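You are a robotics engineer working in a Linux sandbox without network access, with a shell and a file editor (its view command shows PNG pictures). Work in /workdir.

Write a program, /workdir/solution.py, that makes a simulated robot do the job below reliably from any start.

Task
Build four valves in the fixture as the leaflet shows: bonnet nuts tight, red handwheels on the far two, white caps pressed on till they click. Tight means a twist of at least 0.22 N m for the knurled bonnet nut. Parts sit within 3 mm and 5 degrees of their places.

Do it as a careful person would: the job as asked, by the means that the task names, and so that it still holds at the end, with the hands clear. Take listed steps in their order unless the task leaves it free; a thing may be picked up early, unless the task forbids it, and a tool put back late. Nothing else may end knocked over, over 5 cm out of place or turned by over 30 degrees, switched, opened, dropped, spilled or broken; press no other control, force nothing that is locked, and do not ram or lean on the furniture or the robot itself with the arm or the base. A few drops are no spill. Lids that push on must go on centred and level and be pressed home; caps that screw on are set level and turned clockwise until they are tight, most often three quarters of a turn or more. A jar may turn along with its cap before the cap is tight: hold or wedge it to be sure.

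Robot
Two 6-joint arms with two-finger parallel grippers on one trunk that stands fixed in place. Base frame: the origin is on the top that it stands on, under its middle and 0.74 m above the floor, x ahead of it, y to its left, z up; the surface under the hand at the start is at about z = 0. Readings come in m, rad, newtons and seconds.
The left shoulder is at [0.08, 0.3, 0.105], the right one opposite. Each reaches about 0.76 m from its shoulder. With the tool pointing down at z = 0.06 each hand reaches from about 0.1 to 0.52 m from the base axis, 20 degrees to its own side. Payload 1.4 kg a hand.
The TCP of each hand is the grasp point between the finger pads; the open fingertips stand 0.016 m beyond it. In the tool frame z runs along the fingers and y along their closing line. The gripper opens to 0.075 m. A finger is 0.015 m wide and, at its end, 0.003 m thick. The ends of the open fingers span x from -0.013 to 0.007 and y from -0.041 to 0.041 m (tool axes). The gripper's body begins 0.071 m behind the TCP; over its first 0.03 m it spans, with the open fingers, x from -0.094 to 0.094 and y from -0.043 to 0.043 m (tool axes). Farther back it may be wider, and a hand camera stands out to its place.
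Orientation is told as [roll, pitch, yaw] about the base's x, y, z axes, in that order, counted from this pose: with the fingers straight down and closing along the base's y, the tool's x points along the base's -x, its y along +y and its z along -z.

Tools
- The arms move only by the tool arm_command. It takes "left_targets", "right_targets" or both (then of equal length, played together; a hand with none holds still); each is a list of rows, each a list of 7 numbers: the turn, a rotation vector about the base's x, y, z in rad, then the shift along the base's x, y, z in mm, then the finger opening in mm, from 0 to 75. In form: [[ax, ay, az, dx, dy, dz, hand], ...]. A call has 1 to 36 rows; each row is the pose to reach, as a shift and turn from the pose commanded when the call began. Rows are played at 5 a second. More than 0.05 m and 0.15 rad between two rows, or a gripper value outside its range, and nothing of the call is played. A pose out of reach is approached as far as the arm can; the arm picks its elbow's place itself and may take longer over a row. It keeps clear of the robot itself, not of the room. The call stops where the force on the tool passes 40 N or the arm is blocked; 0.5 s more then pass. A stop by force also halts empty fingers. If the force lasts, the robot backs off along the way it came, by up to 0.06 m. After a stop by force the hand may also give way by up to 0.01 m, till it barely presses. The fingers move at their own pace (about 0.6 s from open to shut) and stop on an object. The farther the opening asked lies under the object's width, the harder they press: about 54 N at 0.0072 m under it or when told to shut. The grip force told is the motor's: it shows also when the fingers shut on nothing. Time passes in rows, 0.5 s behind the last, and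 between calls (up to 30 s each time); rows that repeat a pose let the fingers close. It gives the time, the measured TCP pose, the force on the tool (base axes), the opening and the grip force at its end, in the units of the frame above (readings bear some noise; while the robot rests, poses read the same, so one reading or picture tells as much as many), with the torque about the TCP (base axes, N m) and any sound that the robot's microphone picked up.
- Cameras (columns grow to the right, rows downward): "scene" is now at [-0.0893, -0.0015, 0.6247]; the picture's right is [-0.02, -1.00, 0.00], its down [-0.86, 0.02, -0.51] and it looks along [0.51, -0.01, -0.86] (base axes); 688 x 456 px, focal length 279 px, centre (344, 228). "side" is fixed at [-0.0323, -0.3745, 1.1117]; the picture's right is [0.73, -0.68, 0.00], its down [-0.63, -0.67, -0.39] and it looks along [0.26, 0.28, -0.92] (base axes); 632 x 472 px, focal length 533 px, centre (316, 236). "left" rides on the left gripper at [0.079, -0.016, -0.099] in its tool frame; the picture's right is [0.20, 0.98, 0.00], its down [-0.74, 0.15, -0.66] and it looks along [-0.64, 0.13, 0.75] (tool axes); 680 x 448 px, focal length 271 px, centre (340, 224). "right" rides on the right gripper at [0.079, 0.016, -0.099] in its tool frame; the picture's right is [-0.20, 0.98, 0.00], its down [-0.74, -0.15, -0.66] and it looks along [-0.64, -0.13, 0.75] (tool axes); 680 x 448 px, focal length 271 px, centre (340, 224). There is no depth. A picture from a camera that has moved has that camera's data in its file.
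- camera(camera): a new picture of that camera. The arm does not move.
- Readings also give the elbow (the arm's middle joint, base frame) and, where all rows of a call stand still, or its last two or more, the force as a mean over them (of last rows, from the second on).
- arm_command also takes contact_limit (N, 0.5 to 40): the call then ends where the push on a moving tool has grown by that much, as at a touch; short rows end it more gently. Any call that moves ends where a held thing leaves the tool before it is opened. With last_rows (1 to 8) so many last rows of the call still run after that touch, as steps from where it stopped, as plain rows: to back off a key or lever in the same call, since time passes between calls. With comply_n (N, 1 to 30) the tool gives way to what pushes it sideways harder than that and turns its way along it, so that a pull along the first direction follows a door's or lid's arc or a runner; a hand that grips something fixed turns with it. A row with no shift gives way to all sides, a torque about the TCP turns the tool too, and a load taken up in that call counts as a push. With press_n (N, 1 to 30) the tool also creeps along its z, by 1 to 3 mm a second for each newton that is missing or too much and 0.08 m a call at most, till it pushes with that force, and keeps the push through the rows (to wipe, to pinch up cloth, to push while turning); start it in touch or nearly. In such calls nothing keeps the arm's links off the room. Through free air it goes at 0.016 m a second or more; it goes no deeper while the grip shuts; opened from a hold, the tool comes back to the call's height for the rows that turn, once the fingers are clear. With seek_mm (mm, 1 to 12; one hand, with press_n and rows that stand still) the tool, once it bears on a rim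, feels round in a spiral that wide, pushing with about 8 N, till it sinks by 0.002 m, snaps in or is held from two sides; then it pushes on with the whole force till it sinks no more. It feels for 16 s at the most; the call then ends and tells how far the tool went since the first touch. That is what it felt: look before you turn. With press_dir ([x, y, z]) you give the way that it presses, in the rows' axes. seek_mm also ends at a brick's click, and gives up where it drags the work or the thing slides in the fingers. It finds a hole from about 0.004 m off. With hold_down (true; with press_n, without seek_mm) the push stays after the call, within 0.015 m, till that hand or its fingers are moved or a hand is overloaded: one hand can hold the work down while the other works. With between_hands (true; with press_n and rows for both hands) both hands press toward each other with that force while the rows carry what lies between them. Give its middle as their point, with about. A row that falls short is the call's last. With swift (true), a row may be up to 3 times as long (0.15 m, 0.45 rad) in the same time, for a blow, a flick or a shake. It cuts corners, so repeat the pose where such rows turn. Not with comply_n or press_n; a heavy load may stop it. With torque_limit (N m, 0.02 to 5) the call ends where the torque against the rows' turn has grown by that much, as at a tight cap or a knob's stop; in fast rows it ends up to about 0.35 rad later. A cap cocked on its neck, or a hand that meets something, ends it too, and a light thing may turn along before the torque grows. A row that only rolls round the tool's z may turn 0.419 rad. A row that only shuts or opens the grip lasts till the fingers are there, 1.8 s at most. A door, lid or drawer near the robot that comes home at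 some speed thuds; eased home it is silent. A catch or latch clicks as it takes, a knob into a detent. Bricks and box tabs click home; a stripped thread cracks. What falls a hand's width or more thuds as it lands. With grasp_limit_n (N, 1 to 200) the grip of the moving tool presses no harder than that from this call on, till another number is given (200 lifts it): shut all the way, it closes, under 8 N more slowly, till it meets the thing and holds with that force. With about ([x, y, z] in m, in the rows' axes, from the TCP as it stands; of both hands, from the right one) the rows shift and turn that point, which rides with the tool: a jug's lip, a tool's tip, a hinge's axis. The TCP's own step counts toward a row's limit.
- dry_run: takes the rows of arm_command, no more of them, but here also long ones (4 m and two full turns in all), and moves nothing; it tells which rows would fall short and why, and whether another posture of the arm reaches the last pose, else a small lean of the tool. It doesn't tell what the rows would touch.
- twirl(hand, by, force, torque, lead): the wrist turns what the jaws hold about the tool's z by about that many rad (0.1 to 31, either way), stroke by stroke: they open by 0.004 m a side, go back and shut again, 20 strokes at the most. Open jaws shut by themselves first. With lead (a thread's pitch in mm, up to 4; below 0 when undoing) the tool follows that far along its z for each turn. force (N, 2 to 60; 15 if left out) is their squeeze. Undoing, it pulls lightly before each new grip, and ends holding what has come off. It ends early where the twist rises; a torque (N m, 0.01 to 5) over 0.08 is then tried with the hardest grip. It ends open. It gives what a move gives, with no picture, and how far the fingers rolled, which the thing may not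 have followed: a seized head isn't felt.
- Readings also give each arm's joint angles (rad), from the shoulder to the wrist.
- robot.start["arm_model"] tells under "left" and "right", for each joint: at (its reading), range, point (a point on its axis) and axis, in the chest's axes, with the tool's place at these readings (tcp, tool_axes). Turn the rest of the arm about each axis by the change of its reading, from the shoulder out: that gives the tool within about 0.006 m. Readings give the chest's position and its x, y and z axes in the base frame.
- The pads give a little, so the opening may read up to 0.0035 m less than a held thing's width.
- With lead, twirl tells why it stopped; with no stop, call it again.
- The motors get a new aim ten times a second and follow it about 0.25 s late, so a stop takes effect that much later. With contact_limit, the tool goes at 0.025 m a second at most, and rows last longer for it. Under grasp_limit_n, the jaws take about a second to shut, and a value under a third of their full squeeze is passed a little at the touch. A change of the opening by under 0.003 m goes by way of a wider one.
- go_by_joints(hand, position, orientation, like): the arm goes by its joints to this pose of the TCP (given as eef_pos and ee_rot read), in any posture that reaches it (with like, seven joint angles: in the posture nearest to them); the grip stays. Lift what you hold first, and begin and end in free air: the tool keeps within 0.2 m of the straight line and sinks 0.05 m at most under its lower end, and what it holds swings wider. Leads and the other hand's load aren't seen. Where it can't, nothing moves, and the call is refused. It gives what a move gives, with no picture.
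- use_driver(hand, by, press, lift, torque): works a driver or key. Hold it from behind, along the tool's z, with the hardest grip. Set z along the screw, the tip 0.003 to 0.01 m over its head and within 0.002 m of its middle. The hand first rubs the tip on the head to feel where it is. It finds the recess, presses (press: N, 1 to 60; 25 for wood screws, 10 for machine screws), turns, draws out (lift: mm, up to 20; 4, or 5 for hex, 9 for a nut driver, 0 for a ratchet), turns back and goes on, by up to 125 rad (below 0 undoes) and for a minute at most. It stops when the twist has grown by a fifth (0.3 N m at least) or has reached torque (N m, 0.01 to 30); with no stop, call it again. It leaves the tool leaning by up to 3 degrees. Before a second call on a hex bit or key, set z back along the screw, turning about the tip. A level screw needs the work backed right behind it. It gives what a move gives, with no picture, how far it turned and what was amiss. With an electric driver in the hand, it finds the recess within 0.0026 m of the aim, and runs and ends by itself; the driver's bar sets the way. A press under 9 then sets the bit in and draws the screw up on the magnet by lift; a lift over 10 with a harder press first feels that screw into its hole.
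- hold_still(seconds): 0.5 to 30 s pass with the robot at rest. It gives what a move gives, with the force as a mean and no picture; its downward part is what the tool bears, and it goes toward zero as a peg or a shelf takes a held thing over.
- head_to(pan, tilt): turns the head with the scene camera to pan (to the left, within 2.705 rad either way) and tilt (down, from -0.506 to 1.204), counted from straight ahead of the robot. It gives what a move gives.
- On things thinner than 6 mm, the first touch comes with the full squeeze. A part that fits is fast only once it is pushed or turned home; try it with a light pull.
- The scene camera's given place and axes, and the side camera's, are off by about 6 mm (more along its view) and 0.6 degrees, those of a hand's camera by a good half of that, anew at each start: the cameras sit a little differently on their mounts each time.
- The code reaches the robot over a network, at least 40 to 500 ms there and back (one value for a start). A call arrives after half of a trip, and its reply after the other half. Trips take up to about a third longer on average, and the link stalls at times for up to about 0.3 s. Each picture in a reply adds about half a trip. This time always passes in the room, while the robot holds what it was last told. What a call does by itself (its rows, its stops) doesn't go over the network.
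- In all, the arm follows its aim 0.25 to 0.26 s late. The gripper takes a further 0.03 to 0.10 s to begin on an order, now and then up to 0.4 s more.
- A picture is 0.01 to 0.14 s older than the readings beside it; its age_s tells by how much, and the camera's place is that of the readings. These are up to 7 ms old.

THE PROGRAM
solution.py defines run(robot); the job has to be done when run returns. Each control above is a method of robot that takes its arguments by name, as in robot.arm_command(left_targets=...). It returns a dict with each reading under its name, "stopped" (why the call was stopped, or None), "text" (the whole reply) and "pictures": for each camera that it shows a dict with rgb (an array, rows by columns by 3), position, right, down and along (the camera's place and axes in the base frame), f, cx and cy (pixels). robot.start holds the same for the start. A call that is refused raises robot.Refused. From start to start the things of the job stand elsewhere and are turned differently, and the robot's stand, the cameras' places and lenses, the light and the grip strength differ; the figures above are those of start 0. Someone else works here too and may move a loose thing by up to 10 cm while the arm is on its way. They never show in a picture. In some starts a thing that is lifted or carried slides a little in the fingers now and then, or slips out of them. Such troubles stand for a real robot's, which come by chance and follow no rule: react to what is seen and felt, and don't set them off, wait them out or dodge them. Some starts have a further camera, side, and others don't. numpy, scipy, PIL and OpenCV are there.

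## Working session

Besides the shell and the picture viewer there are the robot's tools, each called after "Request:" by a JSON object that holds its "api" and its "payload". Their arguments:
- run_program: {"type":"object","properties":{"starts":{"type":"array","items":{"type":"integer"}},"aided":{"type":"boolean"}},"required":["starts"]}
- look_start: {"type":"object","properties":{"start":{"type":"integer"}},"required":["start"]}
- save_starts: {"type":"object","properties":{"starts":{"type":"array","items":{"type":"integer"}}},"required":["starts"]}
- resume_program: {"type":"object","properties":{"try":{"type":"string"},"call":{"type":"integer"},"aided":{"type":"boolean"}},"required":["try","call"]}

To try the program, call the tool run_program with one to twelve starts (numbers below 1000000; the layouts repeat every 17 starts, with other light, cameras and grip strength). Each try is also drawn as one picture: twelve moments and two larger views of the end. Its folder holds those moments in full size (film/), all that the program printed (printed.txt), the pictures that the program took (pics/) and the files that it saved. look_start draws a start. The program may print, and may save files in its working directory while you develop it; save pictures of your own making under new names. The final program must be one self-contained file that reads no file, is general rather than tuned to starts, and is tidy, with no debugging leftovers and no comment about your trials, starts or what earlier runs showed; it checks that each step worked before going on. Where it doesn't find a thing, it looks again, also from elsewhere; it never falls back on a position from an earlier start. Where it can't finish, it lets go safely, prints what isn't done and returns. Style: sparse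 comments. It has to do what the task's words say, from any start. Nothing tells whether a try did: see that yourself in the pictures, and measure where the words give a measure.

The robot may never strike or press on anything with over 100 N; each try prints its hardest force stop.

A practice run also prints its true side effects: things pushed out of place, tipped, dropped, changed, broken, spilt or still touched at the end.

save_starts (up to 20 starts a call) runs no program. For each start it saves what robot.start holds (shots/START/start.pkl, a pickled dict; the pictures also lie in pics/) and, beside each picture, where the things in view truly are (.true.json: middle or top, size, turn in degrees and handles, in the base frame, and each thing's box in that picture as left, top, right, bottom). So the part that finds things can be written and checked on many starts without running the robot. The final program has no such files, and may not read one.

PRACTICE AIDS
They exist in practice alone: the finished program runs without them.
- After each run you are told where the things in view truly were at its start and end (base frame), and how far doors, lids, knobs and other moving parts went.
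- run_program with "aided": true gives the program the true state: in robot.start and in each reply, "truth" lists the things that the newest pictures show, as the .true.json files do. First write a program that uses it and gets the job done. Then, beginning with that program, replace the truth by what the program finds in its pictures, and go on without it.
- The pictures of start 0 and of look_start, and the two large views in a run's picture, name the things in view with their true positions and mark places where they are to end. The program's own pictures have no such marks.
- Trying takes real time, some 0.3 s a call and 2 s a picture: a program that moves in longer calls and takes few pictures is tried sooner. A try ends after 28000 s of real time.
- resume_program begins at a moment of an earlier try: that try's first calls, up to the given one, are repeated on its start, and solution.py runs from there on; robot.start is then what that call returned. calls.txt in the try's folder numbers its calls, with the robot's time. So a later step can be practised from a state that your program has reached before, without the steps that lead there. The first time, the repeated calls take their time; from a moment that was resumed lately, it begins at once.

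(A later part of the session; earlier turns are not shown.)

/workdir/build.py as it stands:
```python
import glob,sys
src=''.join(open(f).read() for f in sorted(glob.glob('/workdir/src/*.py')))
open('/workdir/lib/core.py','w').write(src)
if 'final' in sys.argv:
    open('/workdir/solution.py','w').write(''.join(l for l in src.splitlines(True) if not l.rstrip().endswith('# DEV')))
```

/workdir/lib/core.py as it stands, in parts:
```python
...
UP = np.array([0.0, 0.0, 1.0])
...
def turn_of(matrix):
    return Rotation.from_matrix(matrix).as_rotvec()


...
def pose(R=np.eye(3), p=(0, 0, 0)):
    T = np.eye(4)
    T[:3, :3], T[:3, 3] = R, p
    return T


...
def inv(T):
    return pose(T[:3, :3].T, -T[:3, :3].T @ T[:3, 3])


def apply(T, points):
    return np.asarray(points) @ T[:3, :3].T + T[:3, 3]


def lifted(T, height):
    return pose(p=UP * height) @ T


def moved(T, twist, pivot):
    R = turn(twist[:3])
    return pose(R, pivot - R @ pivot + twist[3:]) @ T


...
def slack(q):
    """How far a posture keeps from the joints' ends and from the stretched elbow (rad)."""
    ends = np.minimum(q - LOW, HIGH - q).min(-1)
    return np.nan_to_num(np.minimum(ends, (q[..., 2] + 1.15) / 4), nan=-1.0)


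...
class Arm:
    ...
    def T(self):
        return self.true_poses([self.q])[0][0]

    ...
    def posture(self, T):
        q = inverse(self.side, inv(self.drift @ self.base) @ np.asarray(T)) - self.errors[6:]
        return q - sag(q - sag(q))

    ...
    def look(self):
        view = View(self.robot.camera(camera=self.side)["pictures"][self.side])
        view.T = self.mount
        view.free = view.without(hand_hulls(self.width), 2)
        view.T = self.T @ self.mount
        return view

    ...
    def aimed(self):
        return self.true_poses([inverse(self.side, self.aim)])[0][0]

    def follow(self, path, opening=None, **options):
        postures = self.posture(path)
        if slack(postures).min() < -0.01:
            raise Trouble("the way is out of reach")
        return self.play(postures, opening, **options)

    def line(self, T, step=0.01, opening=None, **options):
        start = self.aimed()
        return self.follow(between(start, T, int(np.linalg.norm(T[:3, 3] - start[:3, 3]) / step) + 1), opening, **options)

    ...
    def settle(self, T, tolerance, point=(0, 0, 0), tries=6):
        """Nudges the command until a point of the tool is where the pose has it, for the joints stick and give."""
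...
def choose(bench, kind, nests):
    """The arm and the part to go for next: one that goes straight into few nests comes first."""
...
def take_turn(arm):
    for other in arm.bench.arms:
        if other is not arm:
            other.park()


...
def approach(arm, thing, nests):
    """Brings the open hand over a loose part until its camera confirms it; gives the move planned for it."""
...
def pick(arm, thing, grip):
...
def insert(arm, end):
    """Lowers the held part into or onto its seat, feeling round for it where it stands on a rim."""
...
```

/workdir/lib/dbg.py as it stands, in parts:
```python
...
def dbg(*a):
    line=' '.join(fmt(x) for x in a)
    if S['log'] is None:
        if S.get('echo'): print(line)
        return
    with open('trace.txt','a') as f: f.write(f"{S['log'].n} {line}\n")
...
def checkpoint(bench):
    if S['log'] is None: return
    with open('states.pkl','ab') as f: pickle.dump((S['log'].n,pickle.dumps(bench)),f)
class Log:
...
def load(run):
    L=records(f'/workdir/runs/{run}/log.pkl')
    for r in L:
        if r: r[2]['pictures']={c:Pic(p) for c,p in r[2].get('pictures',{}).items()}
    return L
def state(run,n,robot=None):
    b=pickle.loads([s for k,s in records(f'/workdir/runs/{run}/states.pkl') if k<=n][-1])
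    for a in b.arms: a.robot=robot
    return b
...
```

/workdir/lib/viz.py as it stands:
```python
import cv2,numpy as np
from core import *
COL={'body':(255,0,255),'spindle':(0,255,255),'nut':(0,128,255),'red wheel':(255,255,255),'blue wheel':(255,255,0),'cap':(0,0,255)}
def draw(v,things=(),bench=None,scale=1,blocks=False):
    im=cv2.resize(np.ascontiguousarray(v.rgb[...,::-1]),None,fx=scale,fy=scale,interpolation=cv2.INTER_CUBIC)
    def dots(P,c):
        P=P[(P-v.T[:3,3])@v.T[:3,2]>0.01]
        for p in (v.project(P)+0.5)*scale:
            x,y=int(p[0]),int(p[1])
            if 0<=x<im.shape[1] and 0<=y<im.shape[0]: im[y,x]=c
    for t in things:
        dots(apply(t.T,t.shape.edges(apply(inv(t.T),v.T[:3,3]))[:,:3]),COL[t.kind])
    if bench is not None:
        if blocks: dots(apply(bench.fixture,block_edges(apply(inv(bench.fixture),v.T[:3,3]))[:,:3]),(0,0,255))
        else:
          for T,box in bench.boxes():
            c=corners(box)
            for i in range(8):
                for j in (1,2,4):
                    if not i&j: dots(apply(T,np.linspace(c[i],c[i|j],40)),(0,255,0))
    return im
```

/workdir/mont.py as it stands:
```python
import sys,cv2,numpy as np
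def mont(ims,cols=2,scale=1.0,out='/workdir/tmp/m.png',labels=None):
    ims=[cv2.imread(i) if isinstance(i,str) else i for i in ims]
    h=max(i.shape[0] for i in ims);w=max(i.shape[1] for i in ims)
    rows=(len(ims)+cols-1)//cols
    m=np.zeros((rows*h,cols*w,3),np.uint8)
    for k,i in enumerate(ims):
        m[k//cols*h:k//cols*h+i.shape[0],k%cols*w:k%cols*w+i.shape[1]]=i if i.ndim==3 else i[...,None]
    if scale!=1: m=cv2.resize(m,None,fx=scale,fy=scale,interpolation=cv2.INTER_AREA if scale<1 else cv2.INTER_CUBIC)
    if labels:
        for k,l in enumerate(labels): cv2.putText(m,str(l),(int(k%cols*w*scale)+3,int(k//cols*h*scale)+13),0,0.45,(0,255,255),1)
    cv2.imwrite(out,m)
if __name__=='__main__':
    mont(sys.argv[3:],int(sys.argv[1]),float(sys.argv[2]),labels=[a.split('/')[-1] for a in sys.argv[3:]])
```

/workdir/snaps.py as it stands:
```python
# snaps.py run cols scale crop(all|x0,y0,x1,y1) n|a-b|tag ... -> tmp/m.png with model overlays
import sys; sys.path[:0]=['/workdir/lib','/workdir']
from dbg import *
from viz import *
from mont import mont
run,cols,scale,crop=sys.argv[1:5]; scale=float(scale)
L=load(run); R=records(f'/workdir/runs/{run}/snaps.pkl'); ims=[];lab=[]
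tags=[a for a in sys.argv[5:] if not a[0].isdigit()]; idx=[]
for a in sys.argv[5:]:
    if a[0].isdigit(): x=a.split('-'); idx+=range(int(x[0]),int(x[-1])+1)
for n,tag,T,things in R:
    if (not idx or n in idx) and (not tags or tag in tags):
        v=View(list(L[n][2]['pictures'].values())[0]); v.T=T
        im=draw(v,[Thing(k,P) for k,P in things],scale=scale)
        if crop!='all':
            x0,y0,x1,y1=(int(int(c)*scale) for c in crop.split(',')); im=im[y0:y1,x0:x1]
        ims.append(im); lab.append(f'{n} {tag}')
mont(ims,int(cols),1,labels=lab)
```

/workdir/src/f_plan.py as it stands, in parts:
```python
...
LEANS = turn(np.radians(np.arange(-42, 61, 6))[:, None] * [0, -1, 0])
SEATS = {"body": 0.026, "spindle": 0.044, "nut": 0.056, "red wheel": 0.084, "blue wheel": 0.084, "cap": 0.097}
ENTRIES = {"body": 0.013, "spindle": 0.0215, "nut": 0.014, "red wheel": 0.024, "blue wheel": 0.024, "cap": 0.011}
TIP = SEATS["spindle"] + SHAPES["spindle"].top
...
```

Request:
{"api": "run_program", "payload": {"starts": [0,6], "aided": true}}

```text
start 0: the program ran to its end; ended at 126 s after 78 calls; force stops 0; side effects: none; picture: runs/007_start0/film.png
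truly, at the start (base frame, m): nickel-plated valve body middle [0.154, 0.183, 0.025], turned 84.0 degrees; valve spindle middle [0.23, 0.155, 0.032], turned -124.0 degrees; red handwheel middle [0.504, -0.164, 0.007], turned -139.0 degrees; nickel-plated valve body middle [0.507, 0.026, 0.025], turned -171.0 degrees; valve spindle middle [0.149, -0.073, 0.032], turned 61.0 degrees; red handwheel middle [0.428, -0.568, 0.007], turned 162.0 degrees; nickel-plated valve body middle [0.215, -0.239, 0.025], turned 51.0 degrees; valve spindle middle [0.305, 0.235, 0.032], turned 175.0 degrees; blue handwheel middle [0.407, -0.482, 0.007], turned -148.0 degrees; nickel-plated valve body middle [0.561, -0.4, 0.025], turned 163.0 degrees; valve spindle middle [0.432, 0.195, 0.032], turned -13.0 degrees; blue handwheel middle [0.473, -0.246, 0.007], turned 26.0 degrees; knurled bonnet nut middle [0.149, -0.138, 0.009], turned -115.0 degrees; white spindle cap middle [0.341, 0.38, 0.007], turned 129.0 degrees; knurled bonnet nut middle [0.351, -0.222, 0.009], turned 127.0 degrees; white spindle cap middle [0.141, 0.283, 0.007], turned 174.0 degrees
truly, at the end (base frame, m): nickel-plated valve body middle [0.154, 0.183, 0.025], turned 84.0 degrees; valve spindle middle [0.23, 0.155, 0.032], turned -124.0 degrees; red handwheel middle [0.504, -0.164, 0.007], turned -139.0 degrees; nickel-plated valve body middle [0.507, 0.026, 0.025], turned -171.0 degrees; valve spindle middle [0.149, -0.073, 0.032], turned 61.0 degrees; red handwheel middle [0.428, -0.568, 0.007], turned 162.0 degrees; nickel-plated valve body middle [0.136, -0.24, 0.025], turned 38.0 degrees; valve spindle middle [0.305, 0.235, 0.032], turned 175.0 degrees; blue handwheel middle [0.407, -0.482, 0.007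], turned -148.0 degrees; nickel-plated valve body middle [0.561, -0.4, 0.025], turned 163.0 degrees; valve spindle middle [0.432, 0.195, 0.032], turned -13.0 degrees; blue handwheel middle [0.473, -0.246, 0.007], turned 26.0 degrees; knurled bonnet nut middle [0.149, -0.138, 0.009], turned -115.0 degrees; white spindle cap middle [0.341, 0.38, 0.007], turned 129.0 degrees; knurled bonnet nut middle [0.351, -0.222, 0.009], turned 127.0 degrees; white spindle cap middle [0.141, 0.283, 0.007], turned 174.0 degrees
72 [4, 4, 4, 2, 2, 4]
EXC Trouble('the part is not where it was seen')

start 6: the program ran to its end; ended at 378 s after 256 calls; force stops 0; side effects: none; picture: runs/007_start6/film.png
truly, at the start (base frame, m): nickel-plated valve body middle [0.246, 0.432, 0.025], turned -155.0 degrees; valve spindle middle [0.227, 0.164, 0.032], turned -36.0 degrees; red handwheel middle [0.386, -0.119, 0.007], turned -114.0 degrees; nickel-plated valve body middle [0.548, 0.313, 0.025], turned 110.0 degrees; valve spindle middle [0.431, 0.479, 0.032], turned -94.0 degrees; red handwheel middle [0.363, -0.218, 0.007], turned -78.0 degrees; nickel-plated valve body middle [0.22, -0.141, 0.025], turned 101.0 degrees; valve spindle middle [0.446, 0.29, 0.032], turned 0.0 degrees; blue handwheel middle [0.627, -0.369, 0.007], turned 31.0 degrees; nickel-plated valve body middle [0.125, 0.06, 0.025], turned 5.0 degrees; valve spindle middle [0.263, 0.216, 0.032], turned 82.0 degrees; blue handwheel middle [0.464, -0.201, 0.007], turned -68.0 degrees; knurled bonnet nut middle [0.512, -0.131, 0.009], turned 19.0 degrees; white spindle cap middle [0.451, 0.332, 0.007], turned -149.0 degrees; knurled bonnet nut middle [0.478, 0.096, 0.009], turned 15.0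 degrees; white spindle cap middle [0.517, 0.212, 0.007], turned -6.0 degrees
truly, at the end (base frame, m): nickel-plated valve body middle [0.357, 0.105, 0.039], turned -89.0 degrees; valve spindle middle [0.37, -0.005, 0.075], turned -22.0 degrees; red handwheel middle [0.386, -0.119, 0.007], turned -114.0 degrees; nickel-plated valve body middle [0.261, 0.105, 0.039], turned -90.0 degrees; valve spindle middle [0.274, 0.104, 0.075], turned -169.0 degrees; red handwheel middle [0.363, -0.218, 0.007], turned -78.0 degrees; nickel-plated valve body middle [0.358, -0.006, 0.039], turned -90.0 degrees; valve spindle middle [0.273, -0.004, 0.075], turned -45.0 degrees; blue handwheel middle [0.627, -0.369, 0.007], turned 31.0 degrees; nickel-plated valve body middle [0.261, -0.005, 0.039], turned -91.0 degrees; valve spindle middle [0.37, 0.105, 0.075], turned 82.0 degrees; blue handwheel middle [0.464, -0.201, 0.007], turned -68.0 degrees; knurled bonnet nut middle [0.512, -0.131, 0.009], turned 19.0 degrees; knurled bonnet nut middle [0.478, 0.096, 0.009], turned 15.0 degrees; white spindle cap middle [0.517, 0.212, 0.007], turned -6.0 degrees; knurled bonnet nut middle [0.553, -0.245, 0.009], turned 50.0 degrees
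72 [4, 4, 4, 2, 2, 4]
```

```bash
cd /workdir && cat runs/007_start0/trace.txt | head -5; grep -v "sink\|>>" runs/007_start6/trace.txt | cut -c1-130; grep ">>" runs/007_start6/trace.txt | head -5;  grep "sink" runs/007_start6/trace.txt | sed -n '1,4p;20,26p'; python3 snaps.py 007_start6 4 1.4 210,40,470,240 72-96 160-185
```

```text
72 GO right body [207.9 -224.8 22.2]
74 hover body False body [207.9 -224.8 22.2] [0.00 0.00 0.00] 0.90 0.00
78 Traceback (most recent call last):
  File "/workdir/lib/dbg.py", line 72, in run
    try: f(robot)
72 GO right body [119.7 75.2 21.7]
74 hover body True body [119.7 75.2 21.7] [1.3 0.3 4.7] 0.97 0.02
74 plan 1.98 3 [270.5 -0.8 26.0] lean 0.21
77 close look [0.07 0.20 -0.00] 12.61 0.70
79 grip 28.10 [0.37 0.23 -1.25] [1.39 0.38 0.06 -0.58 0.18 0.72]
80 held [-0.92 0.06 -0.35] 12.26 0.03 0.68
83 sight [-1.72 0.62 -0.18]
83 hold 0.56 0.56 [0.50 0.41 0.27] [-0.00 0.00 0.02]
85 sight [-0.08 -0.12 -0.43]
85 hold 0.60 0.60 [-0.25 0.24 -0.43] [0.00 -0.00 0.02]
87 aligned 0 True [0.2 0.5 15.4]
90 sunk [-0.9 0.6 4.4]
93 sight [0.98 -0.06 0.17]
93 INSPECT body 3 [-1.24 0.09 0.02] 0.01 0.64 152
93 GO right body [204.6 -138.6 23.0]
95 hover body True body [204.6 -138.6 23.0] [2.43 -1.77 -0.12] 0.93 0.01
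95 plan 2.72 1 [366.5 -1.0 26.0] lean 0.22
98 close look [-0.68 -0.38 -0.36] 8.77 0.68
100 grip 28.10 [0.78 -0.32 -0.58] [0.74 -0.17 0.68 -0.49 -0.18 -1.63]
101 held [-0.11 -0.49 0.65] 9.42 0.03 0.70
104 sight [-1.37 0.60 0.10]
104 hold 0.73 0.73 [0.10 0.00 0.06] [-0.00 0.00 0.01]
106 sight [-0.25 0.04 -1.08]
106 hold 0.75 0.75 [0.03 -0.04 0.05] [-0.00 0.00 0.00]
108 aligned 0 True [0.5 0.4 15.7]
112 sunk [0.40 0.89 -2.64]
115 sight [-0.15 0.68 0.96]
115 INSPECT body 1 [-0.66 1.04 -3.04] 0.01 0.73 145
115 GO left body [248.9 425.3 18.2]
118 hover body True body [248.9 425.3 18.2] [3.9 -2.0 2.8] 0.89 0.02
118 plan 2.17 0 [366.7 109.0 26.0] lean 0.22
121 close look [1.49 -1.20 -1.38] 5.79 0.61
123 grip 28.10 [-0.02 -0.12 -1.68] [0.50 -0.08 0.63 -0.55 -0.22 -1.28]
124 held [2.61 0.76 -1.16] 4.63 0.03 0.45
127 sight [-0.71 0.51 -0.13]
127 hold 0.55 0.55 [0.27 0.01 -0.11] [-0.00 0.02 0.00]
129 sight [0.07 0.44 -0.13]
129 hold 0.58 0.58 [-0.73 -0.51 -0.30] [0.00 -0.01 0.00]
131 aligned 0 True [-0.6 0.0 16.0]
136 sunk [3.7 -0.8 1.2]
139 sight [0.64 -0.17 0.21]
139 INSPECT body 0 [-1.17 0.28 -0.47] 0.01 0.66 156
139 GO left body [536.2 312.4 22.6]
141 hover body True body [536.2 312.4 22.6] [0.8 3.7 -2.0] 0.89 0.00
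141 plan 3.47 2 [270.7 109.2 26.0] lean 0.21
144 close look [0.16 2.67 0.30] 7.08 0.63
146 grip 26.30 [0.17 -0.23 0.54] [0.05 0.98 -0.90 -0.14 0.15 0.99]
147 held [-1.85 0.82 -1.08] 6.00 0.01 0.47
150 sight [-0.11 0.53 0.38]
150 hold 0.59 0.59 [-0.05 0.05 0.31] [-0.00 0.00 -0.00]
152 sight [-0.80 -0.67 0.26]
152 hold 0.62 0.62 [0.04 -0.01 0.25] [-0.00 0.00 -0.00]
155 aligned 0 True [0.6 -0.1 15.4]
160 sunk [-1.3 -3.8 -2.2]
163 sight [0.32 -1.08 -0.06]
163 INSPECT body 2 [-1.14 -0.66 -2.85] 0.03 0.67 133
163 GO left spindle [427.9 484.7 32.3]
165 hover spindle True spindle [427.9 484.7 32.3] [1.33 -0.93 0.31] 1.14 0.00
165 plan 1.33 2 [270.7 109.2 44.0] lean 0.20
168 close look [0.35 -0.23 -0.25] 0.33 0.94
170 grip 11.80 [0.12 -0.53 -0.37] [0.45 0.58 -0.18 -0.56 -0.00 0.07]
171 held [0.43 0.29 0.13] 0.46 0.00 0.91
174 sight [0.11 0.43 0.11]
174 hold 0.83 0.83 [-0.12 0.02 0.09] [0.00 -0.00 -0.00]
176 sight [-0.45 -0.54 -0.01]
176 hold 0.81 0.81 [0.05 -0.01 -0.02] [-0.00 0.00 0.00]
179 aligned 0 True [0.4 -0.6 24.6]
185 sunk [1.78 -1.40 -2.24]
188 sight [-0.06 -0.29 0.17]
188 INSPECT spindle 2 [0.16 -0.40 -0.20] 0.01 0.83 109
188 GO left spindle [260.0 221.2 32.0]
190 hover spindle True spindle [260.0 221.2 32.0] [0.16 -2.49 -0.01] 1.10 0.00
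190 plan 1.56 0 [366.7 109.0 44.0] lean 0.20
193 close look [0.60 0.67 -0.00] -0.06 0.92
198 grip 11.50 [1.16 -0.55 -0.12] [-0.37 -0.13 0.69 -0.71 -0.06 -0.16]
199 held [0.63 -0.16 -0.28] -0.33 0.01 0.83
202 sight [0.28 0.63 0.56]
202 hold 0.88 0.88 [0.03 -0.01 -0.03] [0.00 0.00 -0.00]
204 sight [-0.27 -0.25 -0.27]
204 hold 0.88 0.88 [-0.09 0.01 0.11] [0.00 -0.00 -0.00]
206 aligned 0 True [0.4 -0.3 24.3]
211 sunk [1.85 -0.12 -1.15]
214 sight [-0.01 -0.64 -0.11]
214 INSPECT spindle 0 [0.11 -0.49 -0.51] 0.00 0.84 111
214 GO left spindle [444.4 294.5 32.3]
216 hover spindle True spindle [444.4 294.5 32.3] [1.02 -0.49 0.87] 1.15 0.01
216 plan 1.83 3 [270.5 -0.8 44.0] lean 0.20
219 close look [-0.78 0.21 -0.96] 0.24 0.94
222 grip 11.80 [0.55 -0.69 -1.58] [-0.02 0.49 -0.03 -0.61 -0.02 0.01]
223 held [0.59 0.12 -0.04] 0.20 0.01 0.83
226 sight [-0.89 -0.15 -0.05]
226 hold 0.81 0.81 [-0.07 -0.08 0.10] [0.00 -0.00 -0.00]
228 sight [0.20 0.38 0.19]
228 hold 0.70 0.70 [-0.08 -0.00 0.05] [0.00 -0.00 -0.00]
228 aligned 0 True [-0.3 0.2 23.4]
232 sunk [0.50 0.37 -1.46]
235 sight [0.47 0.38 -0.08]
235 INSPECT spindle 3 [0.01 0.23 -1.42] 0.00 0.82 102
235 GO left spindle [224.4 167.0 31.8]
237 hover spindle True spindle [224.4 167.0 31.8] [0.27 1.33 0.16] 1.13 0.00
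237 plan 2.33 1 [366.5 -1.0 44.0] lean 0.21
240 close look [0.72 -0.49 -0.51] -0.54 0.85
242 grip 11.80 [-0.41 0.04 -0.63] [-0.64 -0.17 0.72 -0.69 -0.12 -0.40]
243 held [0.20 -0.24 -0.24] -0.78 0.00 0.89
246 sight [0.73 0.83 -0.31]
246 hold 0.82 0.82 [-0.09 -0.09 0.06] [0.00 -0.00 -0.00]
248 sight [-0.26 0.06 -0.52]
248 hold 0.84 0.84 [0.01 0.03 0.07] [-0.00 0.00 0.00]
249 aligned 0 True [-0.1 0.8 24.2]
253 sunk [0.55 -0.56 -1.99]
256 sight [-0.00 -0.86 0.84]
256 INSPECT spindle 1 [0.06 -0.18 -0.66] 0.00 0.90 119
234    >> arm_command ['stopped in row 3 (left hand): the held thing left the tool; the commanded pose is now the measured one']
88 sink 17.27 [-1.76 -2.29 -3.13] [0.30 0.60 -1.00]
89 sink 13.02 [-2.49 -1.81 -1.19] [0.90 1.50 0.80]
90 sink 12.43 [-3.3 -2.1 2.5] [1.5 2.1 3.3]
109 sink 18.27 [-1.23 -0.20 -2.95] [5.9 4.8 0.9]
182 sink 15.45 [-0.88 0.79 1.00] [0.10 -0.20 0.10]
183 sink 10.17 [-0.99 1.11 1.15] [-0.30 0.40 0.00]
184 sink 5.80 [-0.41 1.35 2.06] [0.5 -2.0 4.0]
185 sink 5.76 [-0.6 1.2 6.4] [1.0 -0.2 6.1]
207 sink 26.37 [-1.70 -0.21 0.50] [0.20 -0.20 0.60]
208 sink 20.87 [-1.23 0.22 0.91] [0.00 -0.90 0.00]
209 sink 13.57 [-1.54 0.24 -0.90] [0.60 -1.00 1.00]
```

View /workdir/tmp/m.png

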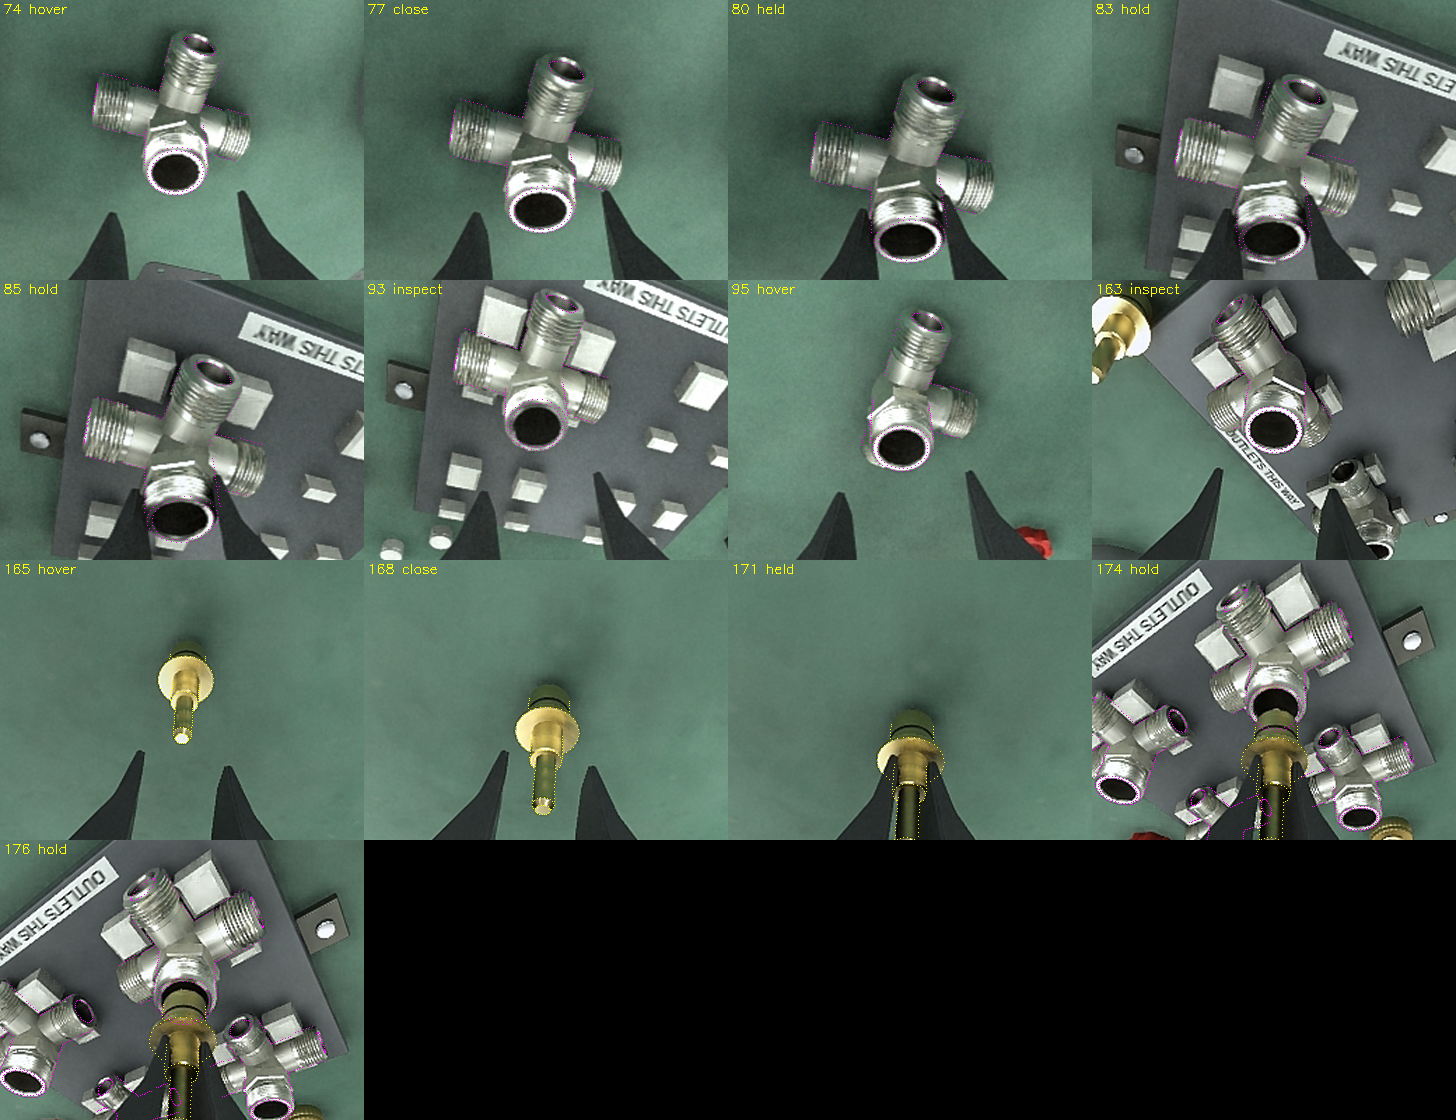

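```bash
cd /workdir
cat > solution.py <<'EOF'
import os; os.environ['OPENBLAS_NUM_THREADS']='1'
import sys; sys.path.insert(0,'/workdir/lib')
from dbg import *
from core import *
@guarded
def run(robot):
    robot=Log(robot,256); bench=state('007_start6',256,robot)
    for a in bench.arms: a.drift=np.eye(4)
    nests=[3]
    arm,thing=choose(bench,'nut',nests); take_turn(arm)
    cost,grip,end,nest=approach(arm,thing,nests); pick(arm,thing,grip)
    try: insert(arm,end)
    except Trouble as e: dbg(e); return
    checkpoint(bench)
    c=end[:3,3]; foot=thing.T[:3,3]; arm.held=None
    tool=pose(p=UP*(apply(arm.T,foot)[2]-c[2]))@end@inv(thing.T)
    at=lambda a,dz=0: lifted(moved(tool,np.r_[0,0,a,0,0,0],c),dz)
    angs=np.arange(-2.4,2.41,0.05); ok=slack(arm.posture([at(a) for a in angs]))>0.04
    lo,hi=angs[ok].min(),angs[ok].max(); dbg('range',lo,hi)
    a=0; tot=0
    for stroke in range(5):
        while a-0.2>lo:
            a-=0.2; y0=arm.T; arm.follow([at(a+0.1,-0.005),at(a,-0.005)])
            d=turn_of(arm.T[:3,:3]@y0[:3,:3].T)[2]; tot+=d
            dbg('turn',tot,d,'lag',turn_of(arm.T[:3,:3]@arm.aimed()[:3,:3].T)[2]*1000,(apply(arm.T,foot)-c)*1000,arm.reply[arm.side+'_torque'],arm.reply[arm.side+'_ft_force'],arm.width*1000)
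            if 'crack' in arm.reply['text']: return
        arm.grip(0.048); arm.line(at(a)); arm.look()
        arm.follow([at(x) for x in np.arange(a,hi,0.14)]+[at(hi)]); a=hi
        arm.settle(at(a),0.001,foot); arm.look(); arm.grip(0); checkpoint(bench)
EOF
```

```text
(no output)
```

Request:
{"api": "resume_program", "payload": {"try": "007_start6", "call": 256, "aided": true}}

```text
start 6: the program ran to its end; ended at 469 s after 73 calls; force stops 0; side effects: valve nut is still touched; picture: runs/008_start6/film.png
truly, at the start (base frame, m): nickel-plated valve body middle [0.246, 0.432, 0.025], turned -155.0 degrees; valve spindle middle [0.227, 0.164, 0.032], turned -36.0 degrees; red handwheel middle [0.386, -0.119, 0.007], turned -114.0 degrees; nickel-plated valve body middle [0.548, 0.313, 0.025], turned 110.0 degrees; valve spindle middle [0.431, 0.479, 0.032], turned -94.0 degrees; red handwheel middle [0.363, -0.218, 0.007], turned -78.0 degrees; nickel-plated valve body middle [0.22, -0.141, 0.025], turned 101.0 degrees; valve spindle middle [0.446, 0.29, 0.032], turned 0.0 degrees; blue handwheel middle [0.627, -0.369, 0.007], turned 31.0 degrees; nickel-plated valve body middle [0.125, 0.06, 0.025], turned 5.0 degrees; valve spindle middle [0.263, 0.216, 0.032], turned 82.0 degrees; blue handwheel middle [0.464, -0.201, 0.007], turned -68.0 degrees; knurled bonnet nut middle [0.512, -0.131, 0.009], turned 19.0 degrees; white spindle cap middle [0.451, 0.332, 0.007], turned -149.0 degrees; knurled bonnet nut middle [0.478, 0.096, 0.009], turned 15.0 degrees; white spindle cap middle [0.517, 0.212, 0.007], turned -6.0 degrees
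truly, at the end (base frame, m): nickel-plated valve body middle [0.357, 0.105, 0.039], turned -89.0 degrees; valve spindle middle [0.37, -0.005, 0.075], turned -22.0 degrees; red handwheel middle [0.386, -0.119, 0.007], turned -114.0 degrees; nickel-plated valve body middle [0.261, 0.105, 0.039], turned -90.0 degrees; valve spindle middle [0.274, 0.104, 0.075], turned -169.0 degrees; red handwheel middle [0.363, -0.218, 0.007], turned -78.0 degrees; nickel-plated valve body middle [0.358, -0.006, 0.039], turned -90.0 degrees; valve spindle middle [0.273, -0.005, 0.075], turned -36.0 degrees; blue handwheel middle [0.627, -0.369, 0.007], turned 31.0 degrees; nickel-plated valve body middle [0.261, -0.005, 0.039], turned -90.0 degrees; valve spindle middle [0.37, 0.105, 0.075], turned 82.0 degrees; blue handwheel middle [0.464, -0.201, 0.007], turned -68.0 degrees; knurled bonnet nut middle [0.512, -0.131, 0.009], turned 19.0 degrees; white spindle cap middle [0.451, 0.332, 0.007], turned -149.0 degrees; knurled bonnet nut middle [0.478, 0.096, 0.009], turned 15.0 degrees; white spindle cap middle [0.517, 0.212, 0.007], turned -6.0 degrees
```

```bash
cd /workdir && cut -c1-170 runs/008_start6/trace.txt; tail -2 runs/008_start6/calls.txt
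```

```text
259 hover nut True nut [384.1 -355.2 9.4] [2.5 3.2 -1.0] 1.22 0.00
262 close look [-2.12 1.16 1.64] 1.07 0.68
264 grip 35.20 [0.45 -0.07 0.18] [-0.18 0.29 0.33 -0.81 -0.00 -0.12]
265 held [1.43 -0.16 -0.43] 0.64 0.01 0.80
268 sight [-1.05 0.45 -0.39]
268 hold 0.74 0.74 [0.06 -0.10 0.11] [0.00 0.01 -0.00]
273 sight [0.39 -0.05 0.29]
273 hold 0.77 0.77 [-0.01 0.04 0.04] [-0.00 0.00 0.00]
273 aligned 0 True [-0.2 -0.0 15.6]
274 sink 16.69 [-0.98 0.34 -1.58] [0.30 0.70 0.60]
275 sink 15.00 [-1.2 0.7 3.7] [5.1 5.2 6.7]
276 sink 15.02 [-0.8 0.4 5.5] [3.1 4.5 5.8]
276 sunk [-0.4 0.2 7.0]
281 aligned 1 True [-1.4 -0.8 17.3]
282 sink 18.13 [0.26 -0.23 -2.26] [0.20 1.10 1.70]
283 sink 15.31 [-1.09 0.07 2.18] [2.9 3.3 4.3]
284 sink 15.22 [-1.0 -0.0 4.9] [2.9 3.5 5.6]
284 sunk [-1.0 -0.9 7.2]
289 aligned 2 True [-0.4 1.1 16.8]
290 sink 17.39 [0.36 -1.15 -2.84] [1.70 1.60 -0.50]
291 sink 14.99 [-0.31 -1.26 2.24] [-2.30 -2.20 1.70]
292 sink 15.09 [-0.9 -1.2 4.7] [1.9 2.6 4.6]
292 sunk [-0.9 0.8 7.0]
296 aligned 3 True [1.0 -0.8 17.9]
297 sink 24.85 [-1.85 1.23 1.61] [1.4 3.7 3.3]
297 sunk [1.2 0.0 16.8]
302 aligned 4 True [-2.4 0.7 17.3]
303 sink 20.26 [-0.63 -0.24 -1.50] [-0.50 0.70 -0.80]
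304 sink 15.30 [0.25 -0.59 -1.37] [0.80 0.10 -0.20]
305 sink 15.23 [-0.1 -0.7 3.5] [2.8 2.0 3.6]
305 sunk [-1.5 0.1 7.2]
309 aligned 5 True [2.1 2.2 17.2]
310 sink 24.68 [-0.5 -0.1 5.7] [2.4 3.6 5.4]
310 sunk [2.1 2.4 16.7]
313 aligned 6 True [-0.3 -2.4 16.0]
314 sink 17.28 [0.91 1.10 -2.29] [2.7 3.5 1.5]
315 sink 17.13 [1.4 2.6 4.3] [0.7 3.3 2.6]
315 sunk [0.2 -0.7 9.2]
318 aligned 7 True [-2.0 2.7 17.0]
319 sink 24.82 [0.2 -0.4 5.7] [2.1 1.9 4.2]
319 sunk [-1.5 3.1 16.8]
322 aligned 8 True [3.0 -1.2 17.4]
323 sink 24.71 [-1.3 -0.6 8.2] [3.5 4.6 7.3]
323 sunk [3.3 -1.1 16.7]
327 aligned 9 True [-3.1 -0.9 15.6]
328 sink 16.26 [2.08 0.72 -3.05] [4.4 3.7 1.8]
329 sink 15.07 [2.10 1.42 3.19] [3.7 3.5 4.9]
329 sunk [-1.6 -0.2 7.1]
329 the nut does not go into its seat
328 467.5 s arm_command
329 468.7 s arm_command
```

```bash
cd /workdir && sed -i 's/"body": 0.026, "spindle": 0.044, "nut": 0.056/"body": 0.0256, "spindle": 0.0433, "nut": 0.063/; s/"nut": 0.014, "red/"nut": 0.010, "red/' src/f_plan.py && python3 build.py
```

```text
(no output)
```

Request:
{"api": "resume_program", "payload": {"try": "007_start6", "call": 256, "aided": true}}

```text
start 6: the program ran to its end; ended at 470 s after 76 calls; force stops 0; side effects: valve nut is still touched; picture: runs/009_start6/film.png
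truly, at the start (base frame, m): nickel-plated valve body middle [0.246, 0.432, 0.025], turned -155.0 degrees; valve spindle middle [0.227, 0.164, 0.032], turned -36.0 degrees; red handwheel middle [0.386, -0.119, 0.007], turned -114.0 degrees; nickel-plated valve body middle [0.548, 0.313, 0.025], turned 110.0 degrees; valve spindle middle [0.431, 0.479, 0.032], turned -94.0 degrees; red handwheel middle [0.363, -0.218, 0.007], turned -78.0 degrees; nickel-plated valve body middle [0.22, -0.141, 0.025], turned 101.0 degrees; valve spindle middle [0.446, 0.29, 0.032], turned 0.0 degrees; blue handwheel middle [0.627, -0.369, 0.007], turned 31.0 degrees; nickel-plated valve body middle [0.125, 0.06, 0.025], turned 5.0 degrees; valve spindle middle [0.263, 0.216, 0.032], turned 82.0 degrees; blue handwheel middle [0.464, -0.201, 0.007], turned -68.0 degrees; knurled bonnet nut middle [0.512, -0.131, 0.009], turned 19.0 degrees; white spindle cap middle [0.451, 0.332, 0.007], turned -149.0 degrees; knurled bonnet nut middle [0.478, 0.096, 0.009], turned 15.0 degrees; white spindle cap middle [0.517, 0.212, 0.007], turned -6.0 degrees
truly, at the end (base frame, m): nickel-plated valve body middle [0.357, 0.105, 0.039], turned -89.0 degrees; valve spindle middle [0.37, -0.005, 0.075], turned -22.0 degrees; red handwheel middle [0.386, -0.119, 0.007], turned -114.0 degrees; nickel-plated valve body middle [0.261, 0.105, 0.039], turned -90.0 degrees; valve spindle middle [0.274, 0.104, 0.075], turned -169.0 degrees; red handwheel middle [0.363, -0.218, 0.007], turned -78.0 degrees; nickel-plated valve body middle [0.358, -0.006, 0.039], turned -90.0 degrees; valve spindle middle [0.275, -0.004, 0.075], turned -43.0 degrees; blue handwheel middle [0.627, -0.369, 0.007],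 turned 31.0 degrees; nickel-plated valve body middle [0.261, -0.005, 0.039], turned -91.0 degrees; valve spindle middle [0.37, 0.105, 0.075], turned 82.0 degrees; blue handwheel middle [0.464, -0.201, 0.007], turned -68.0 degrees; knurled bonnet nut middle [0.512, -0.131, 0.009], turned 19.0 degrees; white spindle cap middle [0.451, 0.332, 0.007], turned -149.0 degrees; knurled bonnet nut middle [0.478, 0.096, 0.009], turned 15.0 degrees; white spindle cap middle [0.517, 0.212, 0.007], turned -6.0 degrees
```

```bash
cd /workdir && cut -c1-170 runs/009_start6/trace.txt | tail -n +9
```

```text
275 aligned 0 True [0.0 0.5 13.8]
276 sink 18.01 [-1.78 0.54 3.17] [1.9 2.8 4.2]
277 sink 18.04 [-2.0 0.5 7.1] [2.0 3.8 5.7]
277 sunk [0.1 0.8 9.9]
281 aligned 1 True [-0.2 -0.1 12.5]
282 sink 18.22 [-1.45 0.69 2.79] [1.8 4.1 3.8]
283 sink 18.23 [-1.6 0.7 5.2] [2.6 4.7 4.8]
283 sunk [-0.3 -0.5 10.1]
286 aligned 2 True [0.8 1.6 14.0]
287 sink 18.18 [-2.0 -1.1 3.6] [-2.80 -2.80 1.70]
288 sink 18.19 [-2.0 -1.1 7.6] [1.7 3.1 5.6]
288 sunk [0.4 1.6 10.0]
293 aligned 3 True [1.5 -1.0 12.6]
294 sink 18.43 [-1.11 -0.51 1.68] [2.5 3.4 3.3]
295 sink 18.32 [-1.2 -0.2 3.9] [2.7 4.7 4.8]
295 sunk [0.8 -2.0 10.2]
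299 aligned 4 True [-2.4 0.3 11.8]
300 sink 18.07 [-0.8 -0.2 4.6] [3.7 3.0 6.0]
301 sink 17.93 [-0.8 -0.2 6.3] [1.5 1.7 5.0]
301 sunk [-2.3 0.2 9.8]
305 aligned 5 True [1.8 1.0 12.8]
306 sink 18.51 [-3.2 -2.0 3.4] [3.9 6.1 5.0]
307 sink 18.19 [-3.5 -1.9 5.6] [1.1 3.3 5.1]
307 sunk [2.0 0.3 10.0]
311 aligned 6 True [-0.6 -2.3 12.0]
312 sink 18.35 [-0.66 -0.15 0.76] [1.90 2.30 2.40]
313 sink 18.26 [-0.36 -0.26 2.50] [2.3 3.3 2.8]
313 sunk [-0.1 -2.6 10.1]
317 aligned 7 True [-1.8 2.3 12.4]
318 sink 18.15 [-0.8 -1.3 5.4] [2.2 3.7 4.6]
319 sink 18.17 [-0.8 -1.3 7.9] [3.0 3.8 7.2]
319 sunk [-1.5 2.7 10.0]
323 aligned 8 True [3.0 -1.5 13.7]
324 sink 18.54 [-2.1 -2.0 3.8] [-0.10 1.10 2.80]
325 sink 18.33 [-2.6 -1.6 6.9] [2.4 3.3 6.6]
325 sunk [3.0 -0.8 10.2]
330 aligned 9 True [-3.3 -0.7 13.4]
331 sink 18.40 [-0.76 -1.80 1.70] [3.10 1.80 1.50]
332 sink 18.20 [-0.8 -1.7 4.7] [2.9 2.8 3.9]
332 sunk [-4.2 -2.3 10.1]
332 the nut does not go into its seat
```

```bash
cd /workdir && head -8 runs/009_start6/trace.txt; python3 snaps.py 009_start6 5 1.5 240,60,440,260; cp tmp/m.png tmp/a.png; python3 snaps.py 008_start6 5 1.5 240,60,440,260; cp tmp/m.png tmp/b.png; python3 -c "
from mont import mont; mont(['tmp/a.png','tmp/b.png'],1)"; ls runs/009_start6/film; python3 - <<'EOF'
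import sys; sys.path[:0]=['/workdir/lib']
from dbg import *
for run in ('008_start6','009_start6'):
  L=load(run)
  for n in range(266,330,3):
    tr=L[n][2].get('truth') or []
    print(n,[(t['name'][-6:],t['centre'],t['yaw'],t['tilt']) for t in tr if abs(t['centre'][0]-0.27)<0.03 and abs(t['centre'][1])<0.03 and 'body' not in t['name']],end=' ')
  print()
EOF
```

```text
259 hover nut True nut [384.1 -355.2 9.4] [1.83 1.98 -0.93] 1.22 0.00
262 close look [-0.60 1.93 1.57] 1.03 0.60
264 grip 35.20 [-0.25 -0.12 -1.61] [-0.18 0.29 0.33 -0.81 0.00 -0.12]
265 held [-0.42 0.35 0.07] 1.09 0.01 0.72
268 sight [-0.21 0.52 -0.04]
268 hold 0.70 0.70 [-0.07 0.21 0.07] [0.00 0.00 -0.00]
272 sight [-0.60 -0.67 -0.81]
272 hold 0.67 0.81 [0.26 0.07 -0.58] [-0.00 0.04 0.00]
00_377s.png
01_377s.png
02_401s.png
03_401s.png
04_422s.png
05_422s.png
06_446s.png
07_446s.png
08_469s.png
09_469s.png
10_470s.png
11_470s.png
266 [('pindle', [0.273, -0.004, 0.075], -45.0, 0)] 269 [('pindle', [0.273, -0.004, 0.075], -45.0, 0)] 272 [('pindle', [0.274, -0.004, 0.075], -45.0, 0)] 275 [('pindle', [0.274, -0.004, 0.075], -45.0, 0)] 278 [('pindle', [0.274, -0.006, 0.075], -32.0, 0)] 281 [('pindle', [0.274, -0.006, 0.075], -32.0, 0)] 284 [('pindle', [0.273, -0.006, 0.075], -32.0, 0)] 287 [('pindle', [0.274, -0.003, 0.075], -37.0, 0)] 290 [('pindle', [0.274, -0.003, 0.075], -37.0, 0)] 293 [('pindle', [0.273, -0.005, 0.075], -36.0, 0)] 296 [('pindle', [0.274, -0.005, 0.075], -37.0, 0)] 299 [('pindle', [0.274, -0.005, 0.075], -37.0, 0)] 302 [('pindle', [0.273, -0.005, 0.075], -37.0, 0)] 305 [('pindle', [0.273, -0.006, 0.075], -37.0, 0)] 308 [('pindle', [0.274, -0.005, 0.075], -38.0, 0)] 311 [('pindle', [0.274, -0.005, 0.075], -38.0, 0)] 314 [('pindle', [0.273, -0.006, 0.075], -37.0, 0)] 317 [('pindle', [0.273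, -0.006, 0.075], -36.0, 0)] 320 [('pindle', [0.273, -0.005, 0.075], -36.0, 0)] 323 [('pindle', [0.273, -0.005, 0.075], -36.0, 0)] 326 [('pindle', [0.273, -0.005, 0.075], -36.0, 0)] 329 [('pindle', [0.273, -0.005, 0.075], -36.0, 0)] 
266 [('pindle', [0.273, -0.004, 0.075], -45.0, 0)] 269 [('pindle', [0.273, -0.004, 0.075], -45.0, 0)] 272 [('pindle', [0.273, -0.004, 0.075], -45.0, 0)] 275 [('pindle', [0.273, -0.004, 0.075], -45.0, 0)] 278 [('pindle', [0.273, -0.004, 0.075], -45.0, 0)] 281 [('pindle', [0.273, -0.004, 0.075], -45.0, 0)] 284 [('pindle', [0.273, -0.004, 0.075], -45.0, 0)] 287 [('pindle', [0.274, -0.004, 0.075], -44.0, 0)] 290 [('pindle', [0.274, -0.004, 0.075], -44.0, 0)] 293 [('pindle', [0.274, -0.004, 0.075], -44.0, 0)] 296 [('pindle', [0.274, -0.004, 0.075], -44.0, 0)] 299 [('pindle', [0.274, -0.004, 0.075], -44.0, 0)] 302 [('pindle', [0.274, -0.004, 0.075], -44.0, 0)] 305 [('pindle', [0.274, -0.004, 0.075], -44.0, 1)] 308 [('pindle', [0.274, -0.004, 0.075], -44.0, 1)] 311 [('pindle', [0.274, -0.004, 0.075], -44.0, 0)] 314 [('pindle', [0.274, -0.004, 0.075], -44.0, 0)] 317 [('pindle', [0.274, -0.004, 0.075], -44.0, 0)] 320 [('pindle', [0.274, -0.004, 0.075], -44.0, 0)] 323 [('pindle', [0.275, -0.004, 0.075], -43.0, 0)] 326 [('pindle', [0.275, -0.004, 0.075], -43.0, 0)] 329 [('pindle', [0.275, -0.004, 0.075], -43.0, 0)] 
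```

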